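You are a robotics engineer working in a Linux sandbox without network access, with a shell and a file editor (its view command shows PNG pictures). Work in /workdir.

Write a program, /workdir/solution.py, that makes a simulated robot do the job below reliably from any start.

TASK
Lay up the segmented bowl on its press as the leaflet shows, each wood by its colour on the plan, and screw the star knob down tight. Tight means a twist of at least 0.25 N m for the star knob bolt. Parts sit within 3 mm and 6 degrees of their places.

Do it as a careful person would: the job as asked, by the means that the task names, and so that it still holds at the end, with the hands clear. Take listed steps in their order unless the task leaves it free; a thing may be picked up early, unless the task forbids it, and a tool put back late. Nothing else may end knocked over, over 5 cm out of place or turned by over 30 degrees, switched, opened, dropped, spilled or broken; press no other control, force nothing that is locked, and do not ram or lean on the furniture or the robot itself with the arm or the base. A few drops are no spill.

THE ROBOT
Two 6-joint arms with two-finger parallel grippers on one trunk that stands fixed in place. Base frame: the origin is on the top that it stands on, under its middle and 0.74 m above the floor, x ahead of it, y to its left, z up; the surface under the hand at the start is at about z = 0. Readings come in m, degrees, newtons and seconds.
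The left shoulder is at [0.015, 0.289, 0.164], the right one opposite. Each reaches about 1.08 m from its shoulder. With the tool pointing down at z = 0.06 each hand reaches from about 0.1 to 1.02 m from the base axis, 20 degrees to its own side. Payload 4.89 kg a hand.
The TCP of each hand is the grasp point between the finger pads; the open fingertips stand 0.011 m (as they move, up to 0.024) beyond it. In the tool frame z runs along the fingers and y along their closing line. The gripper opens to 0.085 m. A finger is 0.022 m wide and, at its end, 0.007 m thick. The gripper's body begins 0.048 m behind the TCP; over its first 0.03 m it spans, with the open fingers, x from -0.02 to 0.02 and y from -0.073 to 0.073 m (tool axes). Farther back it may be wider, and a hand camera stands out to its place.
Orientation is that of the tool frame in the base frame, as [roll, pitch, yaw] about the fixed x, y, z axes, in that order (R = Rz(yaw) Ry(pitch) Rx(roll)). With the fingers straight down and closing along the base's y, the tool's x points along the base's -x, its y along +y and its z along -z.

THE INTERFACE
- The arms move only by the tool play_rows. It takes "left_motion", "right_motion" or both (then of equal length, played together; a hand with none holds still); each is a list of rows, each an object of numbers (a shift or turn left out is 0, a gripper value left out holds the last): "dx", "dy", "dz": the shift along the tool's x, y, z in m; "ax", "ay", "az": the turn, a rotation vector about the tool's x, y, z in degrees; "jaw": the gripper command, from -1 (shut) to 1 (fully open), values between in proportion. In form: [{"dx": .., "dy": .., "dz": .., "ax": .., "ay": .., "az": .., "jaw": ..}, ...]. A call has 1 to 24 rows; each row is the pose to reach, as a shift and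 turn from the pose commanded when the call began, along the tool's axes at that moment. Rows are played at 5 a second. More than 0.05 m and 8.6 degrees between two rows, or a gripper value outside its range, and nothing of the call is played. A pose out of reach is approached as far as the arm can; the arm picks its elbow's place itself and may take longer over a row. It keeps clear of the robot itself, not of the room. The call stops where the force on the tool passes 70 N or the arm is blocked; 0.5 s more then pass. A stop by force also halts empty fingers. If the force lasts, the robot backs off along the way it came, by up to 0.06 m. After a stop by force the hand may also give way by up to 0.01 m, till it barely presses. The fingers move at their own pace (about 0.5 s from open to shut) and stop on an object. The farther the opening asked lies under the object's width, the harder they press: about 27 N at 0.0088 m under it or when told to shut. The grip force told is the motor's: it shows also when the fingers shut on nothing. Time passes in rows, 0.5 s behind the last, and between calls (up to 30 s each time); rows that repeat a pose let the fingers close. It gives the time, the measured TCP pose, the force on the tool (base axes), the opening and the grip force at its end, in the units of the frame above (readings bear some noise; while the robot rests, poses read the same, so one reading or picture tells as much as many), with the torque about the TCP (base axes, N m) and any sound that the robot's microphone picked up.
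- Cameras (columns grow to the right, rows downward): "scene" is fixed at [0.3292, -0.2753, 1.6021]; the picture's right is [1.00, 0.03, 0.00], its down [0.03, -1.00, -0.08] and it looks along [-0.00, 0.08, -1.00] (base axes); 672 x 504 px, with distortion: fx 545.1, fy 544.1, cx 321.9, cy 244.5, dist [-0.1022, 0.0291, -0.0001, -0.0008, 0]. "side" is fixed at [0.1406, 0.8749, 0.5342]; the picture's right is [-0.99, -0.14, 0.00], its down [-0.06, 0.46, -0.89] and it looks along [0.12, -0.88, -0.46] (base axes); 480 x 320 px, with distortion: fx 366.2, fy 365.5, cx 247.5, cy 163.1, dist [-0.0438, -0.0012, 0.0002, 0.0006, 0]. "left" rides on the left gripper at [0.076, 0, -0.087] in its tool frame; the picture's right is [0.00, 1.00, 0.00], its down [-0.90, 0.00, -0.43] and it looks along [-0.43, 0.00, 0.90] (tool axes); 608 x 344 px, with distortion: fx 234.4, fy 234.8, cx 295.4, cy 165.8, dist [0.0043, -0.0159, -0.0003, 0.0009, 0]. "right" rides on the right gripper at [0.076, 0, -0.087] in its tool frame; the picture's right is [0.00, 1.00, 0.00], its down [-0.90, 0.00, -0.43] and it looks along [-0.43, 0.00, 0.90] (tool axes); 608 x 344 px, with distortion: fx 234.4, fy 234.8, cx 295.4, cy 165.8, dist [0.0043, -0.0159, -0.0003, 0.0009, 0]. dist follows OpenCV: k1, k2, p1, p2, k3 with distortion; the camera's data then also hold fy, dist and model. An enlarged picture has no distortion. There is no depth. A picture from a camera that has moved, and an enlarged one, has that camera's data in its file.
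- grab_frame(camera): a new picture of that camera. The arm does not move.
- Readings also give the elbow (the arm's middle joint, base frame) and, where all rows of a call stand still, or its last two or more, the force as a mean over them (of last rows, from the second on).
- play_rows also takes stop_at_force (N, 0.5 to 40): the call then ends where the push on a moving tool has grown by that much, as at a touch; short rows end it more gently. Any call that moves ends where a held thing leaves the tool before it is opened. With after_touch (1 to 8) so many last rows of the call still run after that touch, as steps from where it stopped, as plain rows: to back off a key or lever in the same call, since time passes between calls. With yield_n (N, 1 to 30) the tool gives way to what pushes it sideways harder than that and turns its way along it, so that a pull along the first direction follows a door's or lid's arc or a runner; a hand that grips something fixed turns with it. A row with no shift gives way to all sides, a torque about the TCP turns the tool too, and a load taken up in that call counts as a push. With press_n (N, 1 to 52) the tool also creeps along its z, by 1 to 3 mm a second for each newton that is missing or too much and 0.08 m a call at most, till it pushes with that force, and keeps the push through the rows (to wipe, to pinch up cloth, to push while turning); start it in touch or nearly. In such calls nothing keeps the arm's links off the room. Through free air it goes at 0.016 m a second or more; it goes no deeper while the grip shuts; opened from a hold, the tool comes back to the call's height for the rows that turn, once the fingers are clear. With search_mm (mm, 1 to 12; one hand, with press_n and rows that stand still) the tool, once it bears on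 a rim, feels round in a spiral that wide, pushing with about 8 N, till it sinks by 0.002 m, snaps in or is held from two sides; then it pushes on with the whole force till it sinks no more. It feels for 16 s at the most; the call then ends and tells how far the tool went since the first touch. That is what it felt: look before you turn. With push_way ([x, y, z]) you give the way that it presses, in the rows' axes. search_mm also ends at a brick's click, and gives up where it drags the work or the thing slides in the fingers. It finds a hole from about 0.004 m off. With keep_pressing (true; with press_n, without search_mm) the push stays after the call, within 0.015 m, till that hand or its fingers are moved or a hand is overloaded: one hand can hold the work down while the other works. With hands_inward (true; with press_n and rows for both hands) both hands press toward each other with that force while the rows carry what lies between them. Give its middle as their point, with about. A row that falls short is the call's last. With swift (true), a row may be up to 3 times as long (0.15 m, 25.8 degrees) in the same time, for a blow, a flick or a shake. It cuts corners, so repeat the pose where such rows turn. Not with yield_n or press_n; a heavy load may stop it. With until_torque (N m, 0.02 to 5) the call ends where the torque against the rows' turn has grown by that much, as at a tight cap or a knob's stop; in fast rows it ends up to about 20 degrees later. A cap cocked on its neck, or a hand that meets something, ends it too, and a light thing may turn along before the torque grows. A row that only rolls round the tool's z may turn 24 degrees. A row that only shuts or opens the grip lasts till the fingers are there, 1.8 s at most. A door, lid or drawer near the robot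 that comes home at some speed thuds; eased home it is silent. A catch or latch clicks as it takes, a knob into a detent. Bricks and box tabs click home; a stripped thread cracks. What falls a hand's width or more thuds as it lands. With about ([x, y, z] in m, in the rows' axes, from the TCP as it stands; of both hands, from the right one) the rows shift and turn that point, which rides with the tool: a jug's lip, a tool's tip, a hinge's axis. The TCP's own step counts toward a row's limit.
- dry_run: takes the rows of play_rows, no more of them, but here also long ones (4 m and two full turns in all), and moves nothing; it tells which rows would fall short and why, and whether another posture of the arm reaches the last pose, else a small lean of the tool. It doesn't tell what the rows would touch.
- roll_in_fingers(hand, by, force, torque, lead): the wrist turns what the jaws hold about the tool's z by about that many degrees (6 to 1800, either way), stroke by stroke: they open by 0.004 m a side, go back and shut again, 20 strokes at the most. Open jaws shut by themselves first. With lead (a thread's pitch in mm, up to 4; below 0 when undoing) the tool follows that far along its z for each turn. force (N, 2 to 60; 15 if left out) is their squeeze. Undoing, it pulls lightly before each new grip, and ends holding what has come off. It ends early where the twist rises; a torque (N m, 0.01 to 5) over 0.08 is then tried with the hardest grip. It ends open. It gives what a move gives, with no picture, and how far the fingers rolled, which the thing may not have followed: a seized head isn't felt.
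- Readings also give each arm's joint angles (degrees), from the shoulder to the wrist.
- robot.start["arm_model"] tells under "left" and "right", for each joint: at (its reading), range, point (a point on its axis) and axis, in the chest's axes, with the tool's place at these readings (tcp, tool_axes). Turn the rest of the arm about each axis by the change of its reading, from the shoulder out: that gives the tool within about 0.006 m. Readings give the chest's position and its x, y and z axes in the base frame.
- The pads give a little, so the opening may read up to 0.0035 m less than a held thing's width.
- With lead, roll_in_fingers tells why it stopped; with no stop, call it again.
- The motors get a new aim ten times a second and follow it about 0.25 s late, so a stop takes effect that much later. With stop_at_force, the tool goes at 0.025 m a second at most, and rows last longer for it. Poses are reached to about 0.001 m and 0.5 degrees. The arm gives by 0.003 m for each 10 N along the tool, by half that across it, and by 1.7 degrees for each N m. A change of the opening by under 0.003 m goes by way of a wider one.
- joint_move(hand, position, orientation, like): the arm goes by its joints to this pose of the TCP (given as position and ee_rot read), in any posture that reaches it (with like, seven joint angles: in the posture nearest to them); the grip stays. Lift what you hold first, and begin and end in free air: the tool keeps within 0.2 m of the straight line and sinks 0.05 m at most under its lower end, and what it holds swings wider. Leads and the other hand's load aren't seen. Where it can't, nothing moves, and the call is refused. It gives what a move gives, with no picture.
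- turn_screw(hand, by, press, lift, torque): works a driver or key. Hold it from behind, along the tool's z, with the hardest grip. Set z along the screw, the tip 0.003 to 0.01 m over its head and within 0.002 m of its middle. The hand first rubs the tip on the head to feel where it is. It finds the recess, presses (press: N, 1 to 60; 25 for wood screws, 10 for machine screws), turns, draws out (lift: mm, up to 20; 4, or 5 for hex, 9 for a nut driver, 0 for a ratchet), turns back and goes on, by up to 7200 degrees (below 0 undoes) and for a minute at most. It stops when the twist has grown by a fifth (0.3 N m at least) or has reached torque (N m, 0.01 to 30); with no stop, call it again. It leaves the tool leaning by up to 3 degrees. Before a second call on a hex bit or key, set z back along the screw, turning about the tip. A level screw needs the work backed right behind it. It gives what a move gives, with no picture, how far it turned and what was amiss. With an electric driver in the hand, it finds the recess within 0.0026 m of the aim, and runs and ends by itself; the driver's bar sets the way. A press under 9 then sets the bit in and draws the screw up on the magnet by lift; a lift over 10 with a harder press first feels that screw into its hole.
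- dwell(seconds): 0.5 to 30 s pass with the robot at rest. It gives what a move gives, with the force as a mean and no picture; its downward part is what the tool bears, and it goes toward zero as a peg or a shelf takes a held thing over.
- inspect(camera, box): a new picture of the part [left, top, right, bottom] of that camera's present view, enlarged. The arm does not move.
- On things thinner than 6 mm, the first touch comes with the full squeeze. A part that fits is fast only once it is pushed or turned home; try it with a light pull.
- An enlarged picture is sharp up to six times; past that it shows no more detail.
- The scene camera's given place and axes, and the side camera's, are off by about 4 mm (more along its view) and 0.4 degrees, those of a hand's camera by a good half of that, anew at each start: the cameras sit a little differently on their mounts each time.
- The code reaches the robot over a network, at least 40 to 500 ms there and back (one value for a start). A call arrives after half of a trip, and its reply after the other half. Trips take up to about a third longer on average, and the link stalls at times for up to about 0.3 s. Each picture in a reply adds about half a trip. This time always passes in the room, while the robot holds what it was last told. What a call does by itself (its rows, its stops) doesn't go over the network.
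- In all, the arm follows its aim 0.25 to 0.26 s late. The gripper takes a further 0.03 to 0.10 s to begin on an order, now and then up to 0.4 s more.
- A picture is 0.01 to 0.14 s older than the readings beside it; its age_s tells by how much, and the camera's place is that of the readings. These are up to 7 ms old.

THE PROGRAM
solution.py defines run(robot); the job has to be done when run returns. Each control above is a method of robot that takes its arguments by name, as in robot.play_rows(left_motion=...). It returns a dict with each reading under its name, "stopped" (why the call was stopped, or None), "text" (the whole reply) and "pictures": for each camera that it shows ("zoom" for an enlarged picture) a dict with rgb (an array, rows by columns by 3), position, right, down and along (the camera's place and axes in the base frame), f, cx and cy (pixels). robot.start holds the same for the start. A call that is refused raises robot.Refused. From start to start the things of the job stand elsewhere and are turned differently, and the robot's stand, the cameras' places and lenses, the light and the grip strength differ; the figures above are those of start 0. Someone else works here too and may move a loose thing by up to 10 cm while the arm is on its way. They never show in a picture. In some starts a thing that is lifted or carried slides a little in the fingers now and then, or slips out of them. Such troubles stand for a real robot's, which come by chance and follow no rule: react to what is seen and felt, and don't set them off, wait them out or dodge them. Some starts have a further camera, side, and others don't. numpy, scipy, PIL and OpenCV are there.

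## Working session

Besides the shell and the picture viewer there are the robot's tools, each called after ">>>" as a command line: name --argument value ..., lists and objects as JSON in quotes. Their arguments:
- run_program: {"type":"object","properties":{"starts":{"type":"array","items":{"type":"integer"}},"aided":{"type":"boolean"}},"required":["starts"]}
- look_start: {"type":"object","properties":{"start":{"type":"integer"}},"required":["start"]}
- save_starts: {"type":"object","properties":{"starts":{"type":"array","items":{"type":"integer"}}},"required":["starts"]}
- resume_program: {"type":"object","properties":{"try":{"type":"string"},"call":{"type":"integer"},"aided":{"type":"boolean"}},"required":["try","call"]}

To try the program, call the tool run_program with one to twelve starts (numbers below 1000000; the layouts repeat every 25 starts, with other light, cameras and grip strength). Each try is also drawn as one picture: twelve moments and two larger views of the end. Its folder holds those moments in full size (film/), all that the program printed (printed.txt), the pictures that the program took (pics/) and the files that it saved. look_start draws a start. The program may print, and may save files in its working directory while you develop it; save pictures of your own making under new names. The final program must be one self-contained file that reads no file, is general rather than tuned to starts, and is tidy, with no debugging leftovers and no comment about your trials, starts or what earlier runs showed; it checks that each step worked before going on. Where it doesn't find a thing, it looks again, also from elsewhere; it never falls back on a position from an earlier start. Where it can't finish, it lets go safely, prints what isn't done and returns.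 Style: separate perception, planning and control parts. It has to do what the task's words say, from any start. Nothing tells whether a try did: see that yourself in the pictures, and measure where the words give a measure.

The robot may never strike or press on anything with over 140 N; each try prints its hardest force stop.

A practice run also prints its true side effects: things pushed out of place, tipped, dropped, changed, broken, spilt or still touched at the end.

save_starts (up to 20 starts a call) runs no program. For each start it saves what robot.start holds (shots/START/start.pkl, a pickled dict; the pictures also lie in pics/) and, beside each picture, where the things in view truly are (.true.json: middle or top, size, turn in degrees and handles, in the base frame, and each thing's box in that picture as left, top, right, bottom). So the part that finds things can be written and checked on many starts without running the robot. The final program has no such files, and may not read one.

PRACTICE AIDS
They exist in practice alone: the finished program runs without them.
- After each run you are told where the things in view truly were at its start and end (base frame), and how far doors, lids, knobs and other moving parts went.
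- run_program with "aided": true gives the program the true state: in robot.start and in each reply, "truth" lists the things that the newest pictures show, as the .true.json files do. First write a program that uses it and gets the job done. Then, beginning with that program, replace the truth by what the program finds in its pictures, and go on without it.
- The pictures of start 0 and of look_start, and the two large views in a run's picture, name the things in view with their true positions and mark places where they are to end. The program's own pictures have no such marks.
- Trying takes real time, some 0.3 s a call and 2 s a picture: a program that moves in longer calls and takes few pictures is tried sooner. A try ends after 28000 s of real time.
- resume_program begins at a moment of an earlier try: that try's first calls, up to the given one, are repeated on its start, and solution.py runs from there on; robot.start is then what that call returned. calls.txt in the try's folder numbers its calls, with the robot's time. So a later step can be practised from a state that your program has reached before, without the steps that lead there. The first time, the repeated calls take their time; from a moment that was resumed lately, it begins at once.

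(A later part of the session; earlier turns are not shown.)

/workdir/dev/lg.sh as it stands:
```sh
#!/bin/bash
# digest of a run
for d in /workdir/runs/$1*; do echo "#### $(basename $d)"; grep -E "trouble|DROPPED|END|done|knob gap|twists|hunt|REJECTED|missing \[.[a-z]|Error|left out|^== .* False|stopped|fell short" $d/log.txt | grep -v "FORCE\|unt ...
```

```bash
cd /workdir/dev; ./lg.sh 025 150 | grep -v "^twists\|^knob gap\|^turned\|play_rows\|test drop" | sed 's/ segment//g; s/array//; s/  */ /g' | cut -c1-140
```

```text
#### 025_start75
 survey 47 missing ['short cream'] low []
 fit1 call73 short cream sup 0.46 ANYWHERE REJECTED moved [ 1.44 53.4 13.02 -2.69 -28.05 20.16] at [650.62 -69.12 27.02]
 hunt short cream [ 649.18 -122.52 14. ] 2 None
 fit2 call85 short cream sup 0.26 ANYWHERE REJECTED moved [ 31.58 -21.14 5.41 -57.42 83.41 83.08] at [ 520.68 -544.57 19.41]
 hunt short cream [ 489.11 -523.43 14. ] 3 None
 hunt short cream [ 93.6 286.35 14. ] 3 (([ 98.47, 286.9 , 15.61]), 0.5037705115138127)
trouble: the right arm stopped on its way: stopped in row 1 (right hand): the held thing left the tool; the commanded pose is now the measur
 survey 178 missing ['short cream'] low []
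 fit16 call189 short cream sup 1.00 ANYWHERE REJECTED moved [ -7.51 24.5 -0.01 22.86 -114.58 -115.01] at [129.35 165.46 13.99]
 hunt short cream [136.85 140.96 14. ] 3 None
 hunt short cream [ 97.68 285.75 14. ] 3 (([ 98.29, 286.72, 15.61]), 0.4475800841735634)
 fit18 call205 short cream sup 0.31 SEARCHED(0.31) REJECTED moved [-1.01 1.43 -0.74 0.3 0.01 -5.1 ] at [132.09 181.2 -0.74]
trouble: the short cream is not where it was
 survey 219 missing ['short cream'] low []
 hunt short cream [137.78 183.36 14. ] 3 (([123.28, 179.61, 14.25]), 89.78230073770617)
 hunt short cream [ 97.26 286.62 14. ] 3 (([ 98.46, 286.75, 15.64]), 0.4417651803730784)
== short cream right False [ 98.36 286.82 0.14] 6.0 5.0 30 28
== short cream right False [129.29 165.32 14.19] 6.0 9.6 0 58.85
== short cream left False [226.93 292.39 14.81] 6.0 9.3 45 58.85
trouble: the right arm stopped on its way: stopped in row 1 (right hand): the held thing left the tool; the commanded pose is now the measur
 hunt short cream [240.55 418.55 14. ] 3 (([239.48, 419.19, 15.48]), 0.12944514236016427)
DROPPED short brown [349.4 22.7 95.9] 1 12
trouble: the left arm stopped on its way: stopped in row 1 (left hand): the held thing left the tool; the commanded pose is now the measured
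 fit62 call501 short brown sup 0.38 SEARCHED(0.37) REJECTED moved [ 7.61 0.78 0.63 0.41 -0.1 10.53] at [130.16 131.23 0.63]
trouble: the short brown is not where it was
 hunt short brown [129.87 126.05 14. ] 3 (([132.24, 127.43, 13.88]), 89.85606861728913)
== short brown right False [116.87 129.49 13.84] 6.0 7.4 0 22.0
== short brown left False [226.75 127.39 14.51] 6.0 7.3 49 22.0
== short brown left False [256.27 120.24 22.21] 6.0 6.8 37 28
trouble: the left arm stopped on its way: stopped in row 1 (left hand): the held thing left the tool; the commanded pose is now the measured
== long cream right False [607.07 124.7 0. ] 6.0 5.2 0 69.3
 fit115 call804 long cream sup 0.40 SEARCHED(0.40) REJECTED moved [-0.89 2.89 -1.22 0.11 -0.1 -1.57] at [604.18 123.81 -1.22]
trouble: the long cream is not where it was
 hunt long cream [598.26 125.06 14. ] 3 (([599.57, 124.23, 16.71]), 30.556835689648132)
DROPPED pressure plate [ 409.43 -299.18 167.4 ] 14 21
DROPPED washer [ 230.9 -107.6 122.62] 4 10
 hunt washer [ 212.88 -110.12 14. ] 3 (([ 207.61, -109.84, 6.6 ]), 0.05060776550601477)
DROPPED star knob bolt [ 116.85 -195.08 307.21] 9 33
done: the bowl is laid up and the star knob is tight
END real 2036 cpu 329
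#### 025_start77
 fit12 call92 short cream sup 0.00 SEARCHED(0.00) REJECTED moved [0. 0. 0. 0. 0. 0.] at [160.01 197.16 0.8 ]
trouble: the short cream is not where it was
== short cream right False [116.67 290.03 0. ] 6.0 4.7 15 28
trouble: the right arm stopped on its way: stopped in row 1 (right hand): the held thing left the tool; the commanded pose is now the measur
== short brown right False [290.47 179.43 0. ] 6.0 5.2 0 58.85
 fit33 call227 short brown sup 0.22 SEARCHED(0.20) REJECTED moved [-4.04 -3.14 0.29 0.14 0.11 5.66] at [292.04 174.56 0.29]
trouble: the short brown is not where it was
 hunt short brown [287.75 177.8 14. ] 3 (([290.33, 177.74, 16.57]), 88.04505731988485)
== short brown right False [315.16 169.56 0. ] 6.0 5.7 0 58.85
== short brown right False [186.78 384.83 0. ] 6.0 7.1 15 58.85
DROPPED short brown [239.33 387.62 97.5 ] 1 17
 hunt short brown [238.31 385.43 14. ] 3 (([240.03, 387.25, 14.73]), 0.3455300734422586)
== short brown right False [275.67 182.76 16.04] 6.0 8.2 44 58.85
DROPPED long cream [453.3 15.18 156.31] 12 19
DROPPED washer [161.21 -64.77 100.62] 1 10
 hunt washer [155.26 -71.35 14. ] 3 (([160.44, -67.18, 5.78]), 0.3342347906191077)
== star knob bolt right False [587.37 7.12 23.81] 6.0 6.3 15 52.6
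DROPPED star knob bolt [547.3 149.52 115.77] 8 11
 fit125 call736 star knob bolt sup 0.40 SEARCHED(0.39) REJECTED moved [-0.92 -1.94 -2.53 -2.45 -0.17 0.41] at [610.61 123.13 22.29]
trouble: the star knob bolt is not where it was
 hunt star knob bolt [597.21 119.47 14. ] 3 (([598.22, 119.3 , 63.71]), 179.77901251119346)
== star knob bolt right False [598.37 119.27 24.71] 6.0 8.9 0 52.6
trouble: the right hand did not get to its place: stopped in row 1 (right hand): the force on the tool changed by as much as was asked; the 
 fit128 call787 star knob bolt sup 0.47 SEARCHED(0.44) REJECTED moved [-1.62 -2.19 -3.02 -1.84 -0.49 0.32] at [611.14 123.5 22.9 ]
trouble: the star knob bolt is not where it was
 hunt star knob bolt [597.21 119.47 14. ] 3 (([598.18, 119.48, 63.71]), 179.7983499679016)
== star knob bolt left False [598.31 119.45 24.71] 6.0 8.9 0 52.6
trouble: the left hand did not get to its place: stopped in row 1 (left hand): the force on the tool changed by as much as was asked; the co
 fit131 call832 star knob bolt sup 0.48 SEARCHED(0.39) REJECTED moved [-1.05 -0.9 3.93 -1.81 -0.28 0.3 ] at [604.61 121.78 23.49]
trouble: the star knob bolt is not where it was
 hunt star knob bolt [597.21 119.47 14. ] 3 (([598.43, 119.4 , 63.55]), 179.67251030849195)
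== star knob bolt left False [598.58 119.24 24.55] 6.0 11.4 60 9.5
done: the bowl is laid up and the star knob is tight
END real 1895 cpu 384
#### 025_start79
 fit7 call70 short cream sup 0.00 SEARCHED(0.00) REJECTED moved [0. 0. 0. 0. 0. 0.] at [121.89 42.33 0.61]
trouble: the short cream is not where it was
DROPPED short cream [ 376.73 -106.81 76.5 ] 11 12
 survey 110 missing ['short cream'] low []
 hunt short cream [374.44 -69.2 46. ] 3 (([375.55, -67.96, 47.4 ]), 0.35459169544503344)
DROPPED rim ring [ 588.19 -246.4 105.76] 2 11
 hunt rim ring [ 676.68 -262.57 14. ] 3 (([ 603.16, -262.99, 5.81]), 0.1326965047062772)
DROPPED pressure plate [ 406.96 -143.55 142.06] 15 19
 fit98 call576 pressure plate sup 0.09 SEARCHED(0.00) REJECTED moved [-14.67 2.1 -0.08 0.59 0.42 -0. ] at [ 423.29 -179.33 -0.08]
trouble: the pressure plate is not where it was
 hunt pressure plate [ 425.77 -214.16 14. ] 3 (([ 423.75, -196.29, 58.04]), 35.31780696875324)
DROPPED washer [330.24 -64.26 142.72] 6 9
DROPPED star knob bolt [ 237.68 -148.59 292.44] 10 36
done: the bowl is laid up and the star knob is tight
END real 1444 cpu 177
#### 025_start80
== short cream right False [101.71 30.01 0. ] 6.0 4.2 15 28
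DROPPED short brown [378.15 131.57 109.3 ] 11 26
 hunt short brown [366.06 117.79 14. ] 3 (([362.8 , 113.95, 14.28]), 90.01506496284709)
== short brown left False [371.64 126.69 14.29] 6.0 9.0 45 58.85
trouble: the left arm stopped on its way: stopped in row 2 (left hand): the held thing left the tool; the commanded pose is now the measured
== short brown right False [411.13 202.96 0. ] 6.0 6.7 45 28
DROPPED rim ring [ 526.53 -272.22 90.8 ] 1 9
trouble: the fingers did not close on the washer
 hunt washer [ 172.44 -258.59 14. ] 3 (([ 177.27, -258.64, 6.71]), 0.2072425459755624)
DROPPED washer [ 238.83 -217.67 94.82] 2 10
 hunt washer [ 239.61 -215.13 14. ] 3 (([ 245.32, -217.6 , 6.92]), 0.509573460093058)
== star knob bolt right False [ 273.21 -237.9 23.81] 6.0 8.9 15 9.5
 fit118 call693 star knob bolt sup 0.76 SEARCHED(0.29) REJECTED moved [ 0.95 8.7 -2.26 -0.37 -0.06 0. ] at [ 280.87 -242.59 22.84]
trouble: the star knob bolt is not where it was
 hunt star knob bolt [ 275.18 -245.75 14. ] 3 (([ 306.6 , -217.83, 15.85]), 80.55806998608641)
== star knob bolt right False [ 278.73 -244.36 22.25] 6.0 9.7 9 9.5
DROPPED star knob bolt [ 431.86 -330.54 304.34] 6 36
done: the bowl is laid up and the star knob is tight
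END real 1526 cpu 217
#### 025_start82
== short cream right False [194.8 369.52 0. ] 6.0 4.4 15 28
== short cream right False [ 97.28 285.41 0. ] 6.0 4.6 15 28
DROPPED short brown [333.45 96.24 93.2 ] 3 11
DROPPED long cream [409.89 -93. 138.21] 14 20
DROPPED washer [ 119.84 -107.44 105.32] 3 10
done: the bowl is laid up and the star knob is tight
END real 1201 cpu 109
#### 025_start84
DROPPED short brown [414.02 18.3 106.7 ] 9 16
 fit29 call193 short brown sup 0.27 SEARCHED(0.25) REJECTED moved [ 5.16 1. -0.61 -0.13 0.03 -1.41] at [420.65 141.19 -0.61]
trouble: the short brown is not where it was
 hunt short brown [424.65 141.6 14. ] 3 (([417.27, 141.59, 13.96]), 89.73036780395245)
== long red right False [467.35 136.31 0. ] 6.0 5.3 0 69.3
== short brown left False [423.2 127.27 13.89] 6.0 8.4 45 58.85
trouble: the left arm stopped on its way: stopped in row 1 (left hand): the held thing left the tool; the commanded pose is now the measured
 hunt long red [544.12 98.16 14. ] 3 (([545.33, 98.34, 15.4 ]), 0.3271802725141432)
trouble: the left arm stopped on its way: stopped in row 1 (left hand): the held thing left the tool; the commanded pose is now the measured
 fit72 call448 long red sup 0.14 SEARCHED(0.14) REJECTED moved [-3.04 -2.22 0.74 -0.38 0.44 4.13] at [269.68 134.87 0.74]
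trouble: the long red is not where it was
 hunt long red [274.58 133.7 14. ] 3 (([269.88, 130.33, 14.89]), 89.65519196083233)
== long red left False [283.37 137.96 14.8 ] 6.0 8.2 45 69.3
DROPPED rim ring [413.54 -80.9 125.86] 7 10
 survey 612 missing ['rim ring'] low []
 fit104 call622 rim ring sup 0.81 ANYWHERE REJECTED moved [-50.89 -68.72 19.95 33.21 12.95 66.99] at [ 459.78 -111.12 51.95]
 hunt rim ring [510.67 -42.39 32. ] 3 None
 hunt rim ring [ 459.21 -185.19 14. ] 3 (([ 462.57, -112.66, 56.99]), 33.50874341066015)
DROPPED pressure plate [ 403.78 -198.38 147.91] 10 16
DROPPED washer [356.5 -62.27 158.16] 8 10
 survey 727 missing ['washer'] low []
 fit121 call737 washer sup 0.27 ANYWHERE REJECTED moved [ 10.57 3.48 5.26 -50.72 18.78 135.18] at [596.16 -25.72 19.26]
 hunt washer [585.58 -29.2 14. ] 3 None
 fit122 call745 washer sup 0.25 ANYWHERE REJECTED moved [ -3.16 9.21 -2.7 3.61 4.17 -14.86] at [586.37 -44.67 11.3 ]
 hunt washer [589.53 -53.88 14. ] 3 None
 hunt washer [327.14 -76.28 110. ] 3 (([329.1 , -76.78, 103.19]), 0.6759417909205059)
DROPPED star knob bolt [325.88 -56.44 341.02] 24 31
 fit133 call812 star knob bolt sup 0.51 SEARCHED(0.51) REJECTED moved [-0.19 -0.19 -0.02 -1.58 0.06 0.26] at [143.47 -16.9 21.99]
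trouble: the star knob bolt is not where it was
 fit134 call838 star knob bolt sup 0.47 ANYWHERE REJECTED moved [ 65.31 70.8 67.94 142.9 97.47 -18.81] at [652.87 31.73 81.94]
 hunt star knob bolt [587.56 -39.07 14. ] 3 None
 hunt star knob bolt [157.09 -18.34 14. ] 3 (([102.69, -8.43, 38.06]), 103.12384549753283)
done: the bowl is laid up and the star knob is tight
END real 2017 cpu 406
#### 025_start86
== short cream left False [265.51 527.87 0. ] 6.0 4.6 15 28
== short brown right False [188.59 401.46 0. ] 6.0 6.0 15 58.85
DROPPED pressure plate [ 362.57 -177.37 148.57] 9 21
 survey 498 missing ['pressure plate'] low [('bolt holder', 0.56)]
 fit94 call510 pressure plate sup 0.24 ANYWHERE REJECTED moved [ 71.6 69.27 42.33 -56.64 25.33 115.84] at [ 360.48 -153.69 56.33]
 hunt pressure plate [ 288.88 -222.96 14. ] 3 None
 fit95 call525 pressure plate sup 0.45 ANYWHERE REJECTED moved [ 104.79 -106.71 0.05 1.16 -1.87 -116.73] at [ 447.02 -314.84 14.05]
 hunt pressure plate [ 342.23 -208.14 14. ] 3 None
 fit96 call540 pressure plate sup 0.17 ANYWHERE REJECTED moved [ 83.11 -107.59 14.08 -19.29 20.62 75.23] at [ 464.87 -275.22 28.08]
 hunt pressure plate [ 381.76 -167.63 14. ] 3 None
 fit97 call555 pressure plate sup 0.39 ANYWHERE REJECTED moved [ 38.31 -14.59 6.68 73.55 32.96 -114.03] at [382.5 27.11 74.68]
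 hunt pressure plate [344.18 41.69 68. ] 3 None
 fit98 call562 pressure plate sup 0.17 ANYWHERE REJECTED moved [ 95.8 -108.2 11.07 -12.72 13.47 67.26] at [ 458.29 -285.68 25.07]
 hunt pressure plate [ 362.49 -177.48 14. ] 3 None
 fit99 call572 pressure plate sup 0.47 ANYWHERE REJECTED moved [15.75 17.03 0.52 0.02 -0.31 45.64] at [ 447.29 -314.75 14.52]
 hunt pressure plate [ 431.53 -331.78 14. ] 3 None
 fit100 call581 pressure plate sup 0.49 ANYWHERE REJECTED moved [-25.53 -33.88 0.58 -0.35 -0.05 96.1 ] at [ 446.97 -315.13 14.58]
 hunt pressure plate [ 472.5 -281.26 14. ] 3 None
 fit101 call590 pressure plate sup 0.47 ANYWHERE REJECTED moved [ 48.43 -45.92 0.62 0.52 -0.39 -132.92] at [ 447.37 -314.82 14.62]
 hunt pressure plate [ 398.94 -268.9 14. ] 3 None
 fit102 call599 pressure plate sup 0.48 ANYWHERE REJECTED moved [-51.64 68.2 0.97 0.04 -0.12 32.44] at [ 447.01 -314.98 14.97]
 hunt pressure plate [ 498.64 -383.18 14. ] 3 None
 fit103 call610 pressure plate sup 0.50 ANYWHERE REJECTED moved [ -62.42 -0.72 0.51 0.13 -0.09 -130.77] at [ 446.82 -314.92 14.51]
 hunt pressure plate [ 509.24 -314.19 14. ] 3 None
 fit104 call618 pressure plate sup 0.48 ANYWHERE REJECTED moved [-14.43 4.02 0.62 -0.09 -0.38 74.96] at [ 447.11 -314.89 14.62]
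 hunt pressure plate [ 461.54 -318.91 14. ] 3 None
 fit105 call627 pressure plate sup 0.47 ANYWHERE REJECTED moved [ 33.91 -23.59 0.63 -0.09 -0.2 -0.55] at [ 447.42 -314.69 14.63]
 hunt pressure plate [ 413.5 -291.1 14. ] 3 None
 fit106 call634 pressure plate sup 0.47 ANYWHERE REJECTED moved [-30.59 57.14 0.51 -0.26 0.05 144.68] at [ 446.98 -314.66 14.51]
 hunt pressure plate [ 477.57 -371.81 14. ] 3 None
 fit107 call646 pressure plate sup 0.49 ANYWHERE REJECTED moved [-55.86 -77.99 1.07 -0.13 -0.1 -60.97] at [ 447.25 -314.95 15.07]
 hunt pressure plate [ 503.11 -236.96 14. ] 3 None
trouble: no pressure plate is in sight
 fit108 call663 pressure plate sup 0.14 SEARCHED(0.10) REJECTED moved [ 5.75 12.76 -0.67 -0.31 0.14 -0. ] at [ 449.77 -307.05 -0.67]
trouble: the pressure plate is not where it was
 fit109 call687 pressure plate sup 0.49 ANYWHERE REJECTED moved [ -7.71 -26.67 0.48 -0.18 -0.13 52.93] at [ 447.16 -314.84 14.48]
 hunt pressure plate [ 454.87 -288.17 14. ] 3 None
 fit110 call695 pressure plate sup 0.49 ANYWHERE REJECTED moved [-20.72 27.6 0.73 -0.07 -0.3 32. ] at [ 447. -314.91 14.73]
 hunt pressure plate [ 467.72 -342.52 14. ] 3 None
 fit111 call703 pressure plate sup 0.45 ANYWHERE REJECTED moved [ 33.97 10.88 0.52 -0.11 -0.56 158.92] at [ 447.34 -314.84 14.52]
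 hunt pressure plate [ 413.37 -325.72 14. ] 3 None
 fit112 call710 pressure plate sup 0.45 ANYWHERE REJECTED moved [ 20.81 65.41 0.36 -0.21 -0.36 105.58] at [ 447.03 -314.65 14.36]
 hunt pressure plate [ 426.22 -380.06 14. ] 3 None
 fit113 call718 pressure plate sup 0.47 ANYWHERE REJECTED moved [ 2.19 5.26 0.5 0.03 -0.29 36.63] at [ 447.11 -314.92 14.5 ]
 hunt pressure plate [ 444.92 -320.18 14. ] 3 None
 fit114 call728 pressure plate sup 0.49 ANYWHERE REJECTED moved [-29.79 -1.31 0.78 0.31 -0.26 -67.79] at [ 447.03 -314.69 14.78]
 hunt pressure plate [ 476.83 -313.37 14. ] 3 None
 fit115 call735 pressure plate sup 0.47 ANYWHERE REJECTED moved [ 1.41 52.08 0.69 -0.28 -0.24 77.65] at [ 447.02 -314.61 14.69]
 hunt pressure plate [ 445.62 -366.69 14. ] 3 None
 fit116 call744 pressure plate sup 0.49 ANYWHERE REJECTED moved [ 5.02 -52.95 0.52 -0.21 -0.16 37.07] at [ 447.19 -314.98 14.52]
 hunt pressure plate [ 442.18 -262.03 14. ] 3 None
 fit117 call756 pressure plate sup 0.50 ANYWHERE REJECTED moved [-12.69 75.44 0.83 -0.06 -0.3 39.45] at [ 446.97 -314.68 14.83]
 hunt pressure plate [ 459.67 -390.12 14. ] 3 None
 fit118 call769 pressure plate sup 0.49 ANYWHERE REJECTED moved [ 9.98 -76.58 0.61 -0.28 -0.21 14.95] at [ 447.24 -314.9 14.61]
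 hunt pressure plate [ 437.26 -238.32 14. ] 3 None
 fit119 call784 pressure plate sup 0.49 ANYWHERE REJECTED moved [-74.61 25.71 0.69 0.14 -0.24 75.4 ] at [ 446.82 -314.85 14.69]
 hunt pressure plate [ 521.43 -340.56 14. ] 3 None
 fit120 call798 pressure plate sup 0.49 ANYWHERE REJECTED moved [-55.79 -74.33 1. -0.1 -0.14 -75.64] at [ 447.22 -314.91 15. ]
 hunt pressure plate [ 503.01 -240.58 14. ] 3 None
 fit121 call811 pressure plate sup 0.46 ANYWHERE REJECTED moved [ 49.52 -10.61 0.39 0.33 -0.45 20.79] at [ 447.17 -315.1 14.39]
 hunt pressure plate [ 397.65 -304.49 14. ] 3 None
 fit122 call825 pressure plate sup 0.47 ANYWHERE REJECTED moved [ 37.86 78.18 0.57 0.59 -0.25 -110.28] at [ 446.98 -314.65 14.57]
 hunt pressure plate [ 409.12 -392.83 14. ] 3 None
trouble: no pressure plate is in sight
 fit123 call841 pressure plate sup 0.13 SEARCHED(0.12) REJECTED moved [2.93 6.55 0.4 0.22 0.49 0. ] at [ 447.38 -313.44 0.4 ]
trouble: the pressure plate is not where it was
 fit124 call865 pressure plate sup 0.49 ANYWHERE REJECTED moved [ -4.82 -25.72 0.76 -0.01 -0.33 -55.02] at [ 447.09 -314.88 14.76]
 hunt pressure plate [ 451.91 -289.16 14. ] 3 None
 fit125 call873 pressure plate sup 0.48 ANYWHERE REJECTED moved [ -2.9 34.79 0.48 0.33 -0.29 -82.33] at [ 447.04 -314.64 14.48]
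 hunt pressure plate [ 449.93 -349.43 14. ] 3 None
 fit126 call881 pressure plate sup 0.46 ANYWHERE REJECTED moved [42.73 2.83 0.47 0.44 -0.26 3.85] at [ 447.22 -314.98 14.47]
 hunt pressure plate [ 404.48 -317.81 14. ] 3 None
 fit127 call889 pressure plate sup 0.50 ANYWHERE REJECTED moved [-50.54 5.85 0.61 -0.07 -0.33 74.11] at [ 446.82 -314.93 14.61]
 hunt pressure plate [ 497.36 -320.78 14. ] 3 None
 fit128 call897 pressure plate sup 0.47 ANYWHERE REJECTED moved [ 2.17 5.17 0.49 0.09 -0.36 53.36] at [ 447.09 -315.01 14.49]
 hunt pressure plate [ 444.92 -320.18 14. ] 3 None
 fit129 call907 pressure plate sup 0.50 ANYWHERE REJECTED moved [-28.05 14.1 0.77 -0.12 -0.39 67.5 ] at [ 447.1 -314.98 14.77]
 hunt pressure plate [ 475.15 -329.08 14. ] 3 None
 fit130 call916 pressure plate sup 0.49 ANYWHERE REJECTED moved [ -9.46 -46.24 0.69 -0.13 -0.14 3.9 ] at [ 447.15 -314.91 14.69]
 hunt pressure plate [ 456.61 -268.67 14. ] 3 None
 fit131 call923 pressure plate sup 0.46 ANYWHERE REJECTED moved [ 15.1 58.16 0.63 0.04 -0.4 -11.87] at [ 447.03 -314.62 14.63]
 hunt pressure plate [ 431.93 -372.78 14. ] 3 None
 fit132 call938 pressure plate sup 0.49 ANYWHERE REJECTED moved [ 8.89 -76.32 0.83 -0.04 -0.35 -68.69] at [ 447.35 -315.03 14.83]
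 hunt pressure plate [ 438.46 -238.71 14. ] 3 None
 fit133 call950 pressure plate sup 0.47 ANYWHERE REJECTED moved [-13.14 76.04 0.58 -0.22 -0.29 41.73] at [ 447.08 -314.6 14.58]
 hunt pressure plate [ 460.22 -390.64 14. ] 3 None
 fit134 call959 pressure plate sup 0.48 ANYWHERE REJECTED moved [-62.43 -48.6 0.65 -0.23 -0.14 -77.42] at [ 447.04 -314.97 14.65]
 hunt pressure plate [ 509.47 -266.37 14. ] 3 None
 self.take_step(troubles > 0)
 self.hunt(overview, leads)
 File "solution.py", line 1952, in hunt
 stopped = self.play(poses, opening)
 if r.get('time_s', 0) > LIMIT: raise SystemError('time limit of the practice run')
SystemError: time limit of the practice run
END real 2857 cpu 1209
#### 025_start88
DROPPED long cream [315.25 -75.72 128.21] 27 30
DROPPED pressure plate [380.79 -53.3 127.27] 14 15
 survey 498 missing ['pressure plate'] low []
 fit91 call507 pressure plate sup 0.43 ANYWHERE REJECTED moved [ -0.46 -45.27 37.1 -1.19 4.97 -89.91] at [390.68 -80.62 83.1 ]
 hunt pressure plate [391.13 -35.34 46. ] 3 None
 hunt pressure plate [435.31 -86.75 102. ] 3 (([391.92, -81.16, 106.33]), 0.30151647440746215)
DROPPED star knob bolt [578.36 -66.13 290.71] 9 26
== star knob bolt right False [ 813.82 -132.76 21.8 ] 6.0 7.0 22 9.5
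done: the bowl is laid up and the star knob is tight
END real 1202 cpu 138
#### 025_start90
 fit12 call94 short cream sup 0.00 SEARCHED(0.00) REJECTED moved [0. 0. 0. 0. 0. 0.] at [66.78 92.81 1.17]
trouble: the short cream is not where it was
DROPPED short cream [211.55 -11.4 126.7 ] 5 14
== short cream right False [162.16 300.3 0. ] 6.0 5.5 30 28
DROPPED rim ring [ 380.26 -150.43 121.5 ] 13 13
 survey 458 missing ['rim ring'] low []
 hunt rim ring [320.38 -97.85 90. ] 3 (([ 379.32, -149.04, 81.35]), 0.47053855326036775)
DROPPED washer [ 263.59 -434.98 97.79] 2 12
 hunt washer [ 272.97 -435.82 14. ] 3 (([ 270.29, -431.77, 6.99]), 0.28140701581834876)
== star knob bolt left False [ 237.1 -282.29 21.8 ] 6.0 8.9 22 9.5
DROPPED star knob bolt [ 321.25 -556.53 312.78] 8 27
done: the bowl is laid up and the star knob is tight
END real 1274 cpu 157
#### 025_start93
== short cream left False [ 50.67 286.79 0. ] 6.0 6.3 45 28
DROPPED pressure plate [381.28 -63.18 152.91] 20 22
 survey 458 missing ['pressure plate'] low []
 hunt pressure plate [372.76 -37.33 46. ] 3 (([380.67, -74.7 , 106.43]), 6.011290876492513)
DROPPED washer [ 215.73 -293.04 137.32] 3 13
 hunt washer [ 209.65 -291.84 14. ] 3 (([ 216.63, -290.84, 6.61]), 0.3666059503117107)
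DROPPED star knob bolt [378.62 -54.25 257.34] 22 24
 fit109 call578 star knob bolt sup 0.39 SEARCHED(0.37) REJECTED moved [-1.37 -5.74 -3.58 -4.41 -0.57 0.76] at [578.93 213.56 22.56]
trouble: the star knob bolt is not where it was
 hunt star knob bolt [568.53 202.48 14. ] 3 (([572.48, 205.13, 64.02]), 179.85120448153202)
== star knob bolt left False [572.49 205.23 25.02] 6.0 8.6 60 9.5
done: the bowl is laid up and the star knob is tight
END real 1342 cpu 176
```

```bash
cd /workdir; ls; ls dev; wc -l src/*.py; ls -d */ | head -50
```

```text
dev
pics
runs
shots
solution.py
src
start0
L.py
S.py
V.py
_built.py
a.png
b.png
ba.py
build.py
c.png
cal1.pkl
cal2.pkl
d.png
e.py
e1.py
e2.py
e3.py
ed.py
f1.py
g1.py
g2.py
geo.py
hooks.py
kin0.py
lay.py
lc.png
lg.sh
lib0.py
lr.png
m0.png
m1.png
m1.py
m2.png
m2.py
m3.png
m3.py
m4.py
m5.png
m5.py
m6.py
m7.png
m7.py
mont.py
o1.txt
o2.txt
p1.py
p2.py
p3.py
p4.py
p5.py
q1.py
q10.py
q11.py
q12.py
q13.py
q14.py
q15.py
q16.py
q17.py
q18.py
q19.py
q2.py
q20.py
q21.py
q22.py
q23.py
q24.py
q25.py
q26.py
q27.py
q28.py
q3.py
q4.py
q5.py
q6.py
q7.py
q8.py
q9.py
r1.py
r_016_start0.png
r_016_start5.png
r_016_start7.png
res.py
sb.png
sc.png
sheet.py
show.py
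t0.py
t1.py
t2.py
t3.py
t4.py
t5.py
t6.py
t7.py
t_survey.py
v1.py
v2.py
   164 src/00_geometry.py
   271 src/10_models.py
    82 src/20_picture.py
   223 src/21_edges.py
   154 src/22_finder.py
   168 src/23_search.py
   161 src/24_world.py
    81 src/30_kinematics.py
   130 src/31_space.py
   212 src/32_transfer.py
   163 src/40_control.py
   460 src/50_job.py
  2269 total
dev/
pics/
runs/
shots/
src/
start0/
```

```bash
cd /workdir; cat src/50_job.py
```

```text
# ======================================================================================
# The job
# ======================================================================================

# yaw and tilt of the tool, and its distance from the middle of the plan
CALIBRATION_VIEWS = ((0, 0, 130), (90, 20, 100), (180, 0, 110), (-90, -15, 170), (-150, 20, 150), (45, -20, 100))
# how far above its seat each part first engages; the bolt's thread keeps it above its own
ENGAGEMENT = {PLATE: SPIGOT_HEIGHT, WASHER: BOSS_TOP - RECESS_FLOOR, BOLT: SHAFT_LENGTH + 4}
# places of the table at which a hand's camera looks for a missing part
LOOKOUTS = [(x, y, 0.0) for y in (-430, 0, 430) for x in (200, 520)]
TIGHT_TWIST = 0.5
MOST_TROUBLES_IN_A_ROW, MOST_STEPS = 8, 80


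class Job:
    """The steps of the work. load is the part in the working hand and held its pose in the tool
    frame; at_stake is the part being dealt with, whose place is in doubt after a trouble."""

    def __init__(self, robot):
        self.link = Link(robot)
        self.arms = {side: Arm(self.link, side) for side in ("left", "right")}
        self.world = World([arm.chain.shoulder for arm in self.arms.values()])
        self.planner = Planner(self.world, {side: arm.chain for side, arm in self.arms.items()})
        self.scene_error = np.eye(4)
        self.working = None
        self.load = self.held = self.at_stake = None
        self.ready = self.tight = False

    @property
    def arm(self):
        return self.arms[self.working]

    def other(self, arm):
        return next(other for other in self.arms.values() if other is not arm)

    @property
    def balls(self):
        return np.vstack([arm.balls for arm in self.arms.values()])

    # ---- Getting about

    def go(self, arm, goal, opening=None):
        """Brings an arm through free air to joint angles, or to a tool pose."""
        joints = goal if goal.ndim == 1 else arm.chain.joints(goal)[0]
        if np.isnan(joints).any():
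            raise Trouble(f"a pose is out of the {arm.side} arm's reach")
        load, held = (self.load, self.held) if arm.side == self.working else (None, None)
        space = self.planner.space(arm.side, max(arm.opening, opening or 0), load, held, self.other(arm).balls)
        arm.travel(space, joints, opening)

    def reaches(self, arm, tool):
        """Tries to bring an empty, open hand to a pose to look from; returns whether it got there."""
        try:
            self.go(arm, tool, FULL_OPENING)
        except Trouble as trouble:
            print(f"a view is left out: {trouble}")
            return False
        return True

    def feel_to(self, tool, force=8.0):
        """Moves the working hand slowly to a pose at which it should meet nothing."""
        stopped = self.arm.move(tool, stop_at_force=force)
        if stopped or apart(self.arm.pose, tool)[0] > 6:
            raise Trouble(f"the {self.working} hand did not get to its place: {stopped or 'it fell short'}")

    def park(self):
        for arm in self.arms.values():
            if np.abs(arm.joints - PARKED).max() > 4:
                self.go(arm, PARKED)
        self.working = None

    def call_up(self, side):
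        """Lets an arm work, with the other one out of its way."""
        if self.working != side:
            self.park()
        self.working = side

    # ---- Looking

    def overview(self):
        """A top view of the whole table from the scene camera, and the robot's balls."""
        self.park()
        tiles = [tile.placed(self.scene_error @ tile.pose) for tile in self.link.tiles("scene", 3)]
        return top_view(tiles, (-110, 860), (-810, 710), 1.0), self.balls

    def calibrate(self, plan):
        """Measures the plan with the working hand's camera, and with it how that camera is mounted."""
        arm, views = self.arm, []
        middle = plan.pose[:3, 3] + PLAN_HEIGHT * UP
        tools = np.array([frame(middle) @ turn("z", yaw) @ turn("y", tilt) @ DOWN @ shift(z=-distance)
                          for yaw, tilt, distance in CALIBRATION_VIEWS])
        tools = tools[self.planner.space(arm.side, FULL_OPENING).room_along(tools) > TRAVEL_MARGIN]
        for tool in tools[np.argsort(arm.chain.joints(tools)[:, 5])]:
            if self.reaches(arm, tool):
                views.append(arm.look(circle(middle, PRESS_RADIUS, 16)[:, :3], 20))
        things = self.world.things()
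        plan = fit_plan(plan, views, things, np.zeros(6), (18, 10, 5))[0]
        plan, error, support = fit_plan(plan, views, things, (4, 4, 4, 0.5, 0.5, 0.5), (7, 4, 2, 1))
        if len(views) < 3 or support < 0.6:
            raise Trouble(f"the {arm.side} camera does not make out the plan")
        arm.camera_error, arm.table_tint = arm.camera_error @ error, self.world.table_tint(views)
        return plan

    def get_ready(self):
        """Finds everything, and makes the three cameras agree on where the press is."""
        view, balls = self.overview()
        self.world.find_fixtures(view, balls)
        self.world.find_loose(view, balls, 18)
        plans = []
        for side in ("right", "left"):
            self.call_up(side)
            plans.append(self.calibrate(self.world.plan))
        pose = plans[0].pose @ from_twist(to_twist(inverse(plans[0].pose) @ plans[1].pose) / 2)
        correction = pose @ inverse(self.world.plan.pose)
        self.scene_error, view = correction @ self.scene_error, view.placed(correction @ view.pose)
        self.world.find_fixtures(view, balls)
        self.world.plan.pose = pose
        self.world.find_loose(view, balls, 8)
        self.ready = True
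        self.hunt((view, balls), [])

    def look_at(self, place, distance, count, border):
        """Views of a place and a border round it from different sides, as far as a hand gets there."""
        side, tools = self.planner.viewpoints(place, distance, count)
        for tool in tools:
            self.call_up(side)
            if self.reaches(self.arm, tool):
                yield self.arm.look(place[None], border)[0], self.balls

    def suspects(self, overview, leads):
        """Places at which a missing part may lie: seen from above, last known, or seen from a hand."""
        yield from self.world.odd_places(overview)
        yield from map(self.world.resting_place, leads)
        for lookout in leads + LOOKOUTS:
            for view in self.look_at(np.array(lookout), 220, 2, 1000):
                yield from self.world.odd_places(view)

    def hunt(self, overview, leads):
        """Looks closely at one suspect place after another, until no part is missing."""
        suspects, visited = self.suspects(overview, leads), []
        while self.world.missing() and len(visited) < 14 and (place := next(suspects, None)) is not None:
            if all(length(place - other) > 20 for other in visited):
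                visited.append(place)
                largest = max(self.world.missing(), key=lambda shape: shape.reach)
                views = list(self.look_at(place, 70 + largest.reach, 3, 2 * largest.reach + hunting_leeway(largest)))
                for shape in self.world.missing() if views else ():
                    thing = anywhere(shape, place, views, self.world)
                    print("   hunt", shape.name, place, len(views), thing and (thing.centre, lean(thing.pose))) #DEV
                    if thing is not None:
                        self.world.note_found(thing)

    def survey(self):
        """Finds the loose things afresh; where the part at stake was, only a close look counts."""
        overview, leads = self.overview(), []
        if self.at_stake in self.world.loose:
            self.world.loose.remove(self.at_stake)
            leads.append(self.at_stake.centre)
        self.at_stake = None
        self.world.find_loose(*overview, 8)
        for lead in leads:
            self.world.forget_near(lead)
        self.hunt(overview, leads)
        if any(map(self.world.over_press, leads)) and self.world.seated and self.world.unseated():
            self.check_still_seated(self.world.seated[-1], overview)

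    def check_still_seated(self, thing, overview):
        """Looks whether a part has been knocked off its seat, and if so, where it is now."""
        views = list(self.look_at(thing.centre, 70 + thing.shape.reach, 2, thing.shape.reach + 15))
        if views and all(at_rest(thing, view, self.world, 3.0) is None for view in views):
            self.world.seated.remove(thing)
            self.hunt(overview, [thing.centre])

    def measure(self, thing, doubt):
        """Brings the pose of a thing that rests up to date, from where the hand is."""
        pose = at_rest(thing, self.arm.look(thing.corners, doubt + 6), self.world, doubt)
        if pose is None:
            raise Trouble(f"the {thing.shape.name} is not where it was")
        thing.pose = pose

    def check_load(self):
        self.load.pose = self.arm.pose @ self.held
        if not self.arm.holds_something:
            raise Trouble(f"the {self.load.shape.name} has slipped out of the fingers")

    def side_views(self):
        """The load as the idle hand sees it along the line of the pads: one view, or none."""
        helper, views = self.other(self.arm), []
        tools = self.planner.crosswise(helper.side, self.load.centre, self.arm.pose[:3, 1], self.arm.balls)
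        for tool in itertools.islice(tools, 3):
            if self.reaches(helper, tool):
                views.append((helper.look(self.load.corners, 20)[0], self.balls))
                break
        self.go(helper, PARKED)
        return views

    def measure_load(self, from_two_sides=False):
        """Brings the pose of the thing in the hand up to date."""
        self.check_load()
        views = self.side_views() if from_two_sides else []
        thing, tool = self.load, self.arm.pose
        pose = in_hand(thing, [*views, self.arm.look(thing.corners, 14)], self.world, tool)
        if pose is None:
            raise Trouble(f"the {thing.shape.name} is not seen in the hand")
        thing.pose = spun_like(pose, thing.pose) if thing.shape in TURNED_PARTS else pose
        self.held = inverse(tool) @ thing.pose

    # ---- Handling

    def pick(self, transfer):
        arm, thing, grip = self.arm, transfer.thing, transfer.grip
        self.go(arm, thing.pose @ grip.tool @ shift(z=-HOVER), transfer.opening)
        for back, doubt in ((32.0, 6.0), (0.0, 1.5)):
            self.measure(thing, doubt)
            tool = thing.pose @ grip.tool
            self.feel_to(tool @ shift(z=-back))
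            arm.settle(tool @ shift(z=-back), 0.8, 2)
        arm.set_opening(0)
        if not -5.5 < arm.opening - grip.width < 4:
            arm.set_opening(transfer.opening)
            raise Trouble(f"the fingers did not close on the {thing.shape.name}")
        self.load, self.held = thing, inverse(grip.tool)
        lifted = shift(z=max(10.0, self.rise_off_press())) @ tool
        if arm.play(straight(tool, lifted, 12, ROW_SWING) + straight(lifted, lifted @ shift(z=10 - HOVER), 30, ROW_SWING)):
            raise Trouble(f"the {thing.shape.name} was not lifted")

    def rise_off_press(self):
        """How far the load has to go straight up to be clear of the press."""
        self.load.pose = self.arm.pose @ self.held
        if not self.world.over_press(self.load.centre):
            return 0.0
        return max(0.0, self.world.stack_top() + 12 - self.load.corners[:, 2].min())

    def release(self):
        """Lets go of the load where it is and draws the hand back."""
        arm, thing = self.arm, self.load
        thing.pose = arm.pose @ self.held
        arm.set_opening(arm.opening + 11)
        self.load = self.held = None
        arm.move(arm.pose @ shift(z=-HOVER))

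    def tool_for(self, pose):
        return pose @ inverse(self.held)

    def set_down(self, target):
        """Sets the load down on the table."""
        self.go(self.arm, self.tool_for(shift(z=45) @ target))
        with contextlib.suppress(Trouble):
            self.measure_load()
        self.check_load()
        self.arm.move(self.tool_for(shift(z=-4) @ target), stop_at_force=4)
        self.release()

    def line_up(self, seat, height):
        """Brings the load from its waiting height to one just above its seat; wedges come in from outside."""
        if self.load.shape in SEGMENTS:
            self.feel_to(self.tool_for(seat @ shift(0, 3, 35)))
            self.feel_to(self.tool_for(seat @ shift(0, 3, height + 1)))
        self.feel_to(self.tool_for(seat @ shift(z=height)))

    def lower(self, seat, search):
        """Lowers the load onto its seat; returns whether it got there."""
        arm, shape = self.arm, self.load.shape
        slack = THREAD_TRAVEL + 1.5 if shape is BOLT else 1.6

        def height():
            return (arm.pose @ self.held)[2, 3] - seat[2, 3]

        if shape is BOLT:
            through_plate = seat @ shift(z=SHAFT_LENGTH - WASHER_HEIGHT - RECESS_FLOOR - 5)
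            seat = frame((*self.world.plan.pose[:2, 3], seat[2, 3]), seat[:3, :3])
            ways = [through_plate, seat @ shift(z=25), seat @ shift(z=-2)]
        else:
            ways = [seat @ shift(z=-2.5)]
        for pose in ways:
            stopped = arm.move(self.tool_for(pose), 12, stop_at_force=10)
            self.check_load()
            if stopped and "force" not in stopped:
                raise Trouble(f"lowering the {shape.name}: {stopped}")
            if stopped and height() > slack:
                caught_at = height()
                arm.push_down(15, **({"search_mm": 3} if search else {}))
                if height() > caught_at - 2:
                    break
        print("lowered", to_twist(inverse(seat) @ arm.pose @ self.held)) #DEV
        return height() < slack

    def seat(self, seat):
        """Fits the load onto the press and checks that it sits there."""
        thing, shape = self.load, self.load.shape
        self.go(self.arm, self.tool_for(shift(z=waiting_height(shape)) @ seat))
        self.measure_load(from_two_sides=shape is BOLT)
        entry = ENGAGEMENT.get(shape, DOWEL_HEIGHT) + 3
        self.line_up(seat, entry)
        for attempt in range(3):
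            self.measure_load(from_two_sides=shape is BOLT)
            self.arm.settle(self.tool_for(seat @ shift(z=entry)), 0.5)
            if self.lower(seat, attempt > 0):
                break
            self.arm.move(shift(z=entry + seat[2, 3] - (self.arm.pose @ self.held)[2, 3]) @ self.arm.pose, 12)
        else:
            raise Trouble(f"the {shape.name} does not go onto its seat")
        self.release()
        if shape is not BOLT:
            self.measure(thing, 3.0)
            print("SEATED", to_twist(inverse(seat) @ thing.pose)) #DEV
            if not thing.sits_at(seat):
                raise Trouble(f"the {shape.name} does not sit in its place")
        self.world.note_seated(thing)

    def transfer_next(self, shape):
        self.at_stake = next((thing for thing in self.world.loose if thing.shape is shape and not thing.at_ease), None)
        transfer, final = self.planner.next_transfer(shape, self.working)
        print("==", transfer.thing.shape.name, transfer.side, final, transfer.thing.pose[:3, 3], transfer.gap, round(transfer.cost, 1), round(lean(transfer.thing.pose @ transfer.grip.tool @ DOWN)), transfer.grip.width) #DEV
        self.at_stake = transfer.thing
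        self.call_up(transfer.side)
        self.planner.failed.append((transfer.side, transfer.thing.pose @ transfer.grip.tool))
        self.pick(transfer)
        if final:
            self.seat(transfer.target)
        else:
            self.set_down(transfer.target)
        self.planner.failed.pop()
        self.at_stake = None

    # ---- The star knob

    def over_knob(self, height):
        """The working hand's pose, set upright on the press's axis with the TCP at a height."""
        return flat(*self.world.plan.pose[:2, 3], height, bearing(-self.arm.pose[:3, 0])) @ DOWN

    def feel_knob(self):
        """Touches the knob with shut fingers; returns how far its collar stands above the washer."""
        down_top = self.world.on_press(WASHER).pose[2, 3] + WASHER_HEIGHT + KNOB_TOP
        above = self.over_knob(down_top + 50)
        self.feel_to(above)
        self.arm.set_opening(0)
        self.arm.move(self.over_knob(down_top + fingertip(0) - 10), stop_at_force=4)
        gap = self.arm.pose[2, 3] - fingertip(0) - down_top
        self.arm.move(above)
        return gap, down_top

    def twist_tight(self):
        """Turns on in small steps until the twist, which chatters, is high enough on average."""
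        twists = []
        while len(twists) < 30 and self.arm.joints[5] < JOINT_HIGH[5]:
            self.arm.roll(2, 2)
            twists.append(self.arm.torque[2])
            if len(twists) >= 5 and np.mean(twists[-5:]) > TIGHT_TWIST:
                print("twists", np.array(twists)) #DEV
                return True
        print("twists not", np.array(twists)) #DEV
        return False

    def tighten(self):
        self.call_up("right")
        arm, bolt = self.arm, self.world.on_press(BOLT)
        tools = np.array([flat(*bolt.pose[:2, 3], bolt.pose[2, 3] + 100, yaw) @ DOWN for yaw in range(0, 360, 15)])
        self.go(arm, tools[np.nanargmin(np.abs(arm.chain.joints(tools)[:, 5]))])
        gap, down_top = self.feel_knob()
        print("knob gap", gap) #DEV
        if not -7 < gap < THREAD_TRAVEL + 6:
            self.world.note_loose(bolt)
            self.at_stake = bolt
            raise Trouble("the star knob is not where it should stand")
        width, turned = 2 * KNOB_RADIUS, 0.0
        arm.set_opening(width + 12)
        for _ in range(12):
            arm.roll(-150 - arm.joints[5], 23.5)
            grip = self.over_knob(down_top + max(0.0, gap - THREAD_PITCH * turned / 360) - 15 + fingertip(width))
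            self.feel_to(grip)
            arm.settle(grip, 0.5)
            arm.close_gently(width)
            if not width - 6 < arm.opening < width + 4:
                raise Trouble("the fingers did not close on the star knob")
            start = arm.joints[5]
            resists = arm.roll(120, 8, until_torque=0.2) or arm.roll(120, 8, until_torque=0.2)
            tight = resists and self.twist_tight()
            turned += arm.joints[5] - start
            arm.set_opening(width + 12)
            if tight:
                break
        gap = self.feel_knob()[0]
        print("turned", turned, "knob gap", gap) #DEV
        if not tight or gap > 2.5:
            raise Trouble(f"the star knob is not down tight; its collar stands {gap:.1f} mm above the washer")
        self.tight = True

    # ---- The whole

    def put_load_away(self):
        """Sets the load down on a free place of the table or, where there is no way to one, right below."""
        arm, thing = self.arm, self.load
        arm.move(shift(z=self.rise_off_press()) @ arm.pose, 12)
        hold = Transfer(arm.side, thing, Grip(inverse(self.held), arm.opening, 0.0, False), 5.0, 0.0)
        options = self.planner.onto_table(thing, [hold])
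        if options:
            self.set_down(options[0].target)
        else:
            arm.move(shift(z=-5 - thing.corners[:, 2].min()) @ arm.pose, stop_at_force=4)
            self.release()

    def free_hand(self):
        """Empties the working hand and draws it back."""
        if self.load is not None:
            self.load.pose = self.arm.pose @ self.held
            if self.arm.holds_something:
                self.put_load_away()
            else:
                self.load.pose = frame(self.world.resting_place(self.load.centre) - self.load.centre) @ self.load.pose
            self.load = self.held = None
        if self.working is not None:
            if self.arm.holds_something:
                self.arm.set_opening(self.arm.opening + 11)
            if self.arm.pose[2, 3] < 200:
                self.arm.move(self.arm.pose @ shift(z=-45), stop_at_force=15)

    def take_step(self, after_trouble):
        """Does the next piece of work in the leaflet's order."""
        if after_trouble:
            self.free_hand()
        if not self.ready:
            self.get_ready()
            return
        if after_trouble:
            self.survey()
        if self.world.unseated():
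            self.transfer_next(self.world.unseated()[0])
        else:
            self.tighten()

    def finish(self):
        """Lets go, takes the hands out of the way and says how the job stands."""
        for step in (self.free_hand, self.park):
            try:
                step()
            except Trouble as trouble:
                print(f"trouble: {trouble}")
        for shape in self.world.unseated():
            print(f"not done: {COUNTS[shape] - self.world.count(shape)} x {shape.name} not on the press")
        print("done: the bowl is laid up and the star knob is tight" if self.tight
              else "not done: the star knob is not tight")

    def carry_out(self):
        troubles = 0
        for _ in range(MOST_STEPS):
            try:
                self.take_step(troubles > 0)
                troubles = 0
            except Trouble as trouble:
                print(f"trouble: {trouble}")
                troubles += 1
            if self.tight or troubles > MOST_TROUBLES_IN_A_ROW:
                break
        self.finish()


def run(robot):
    Job(robot).carry_out()
```

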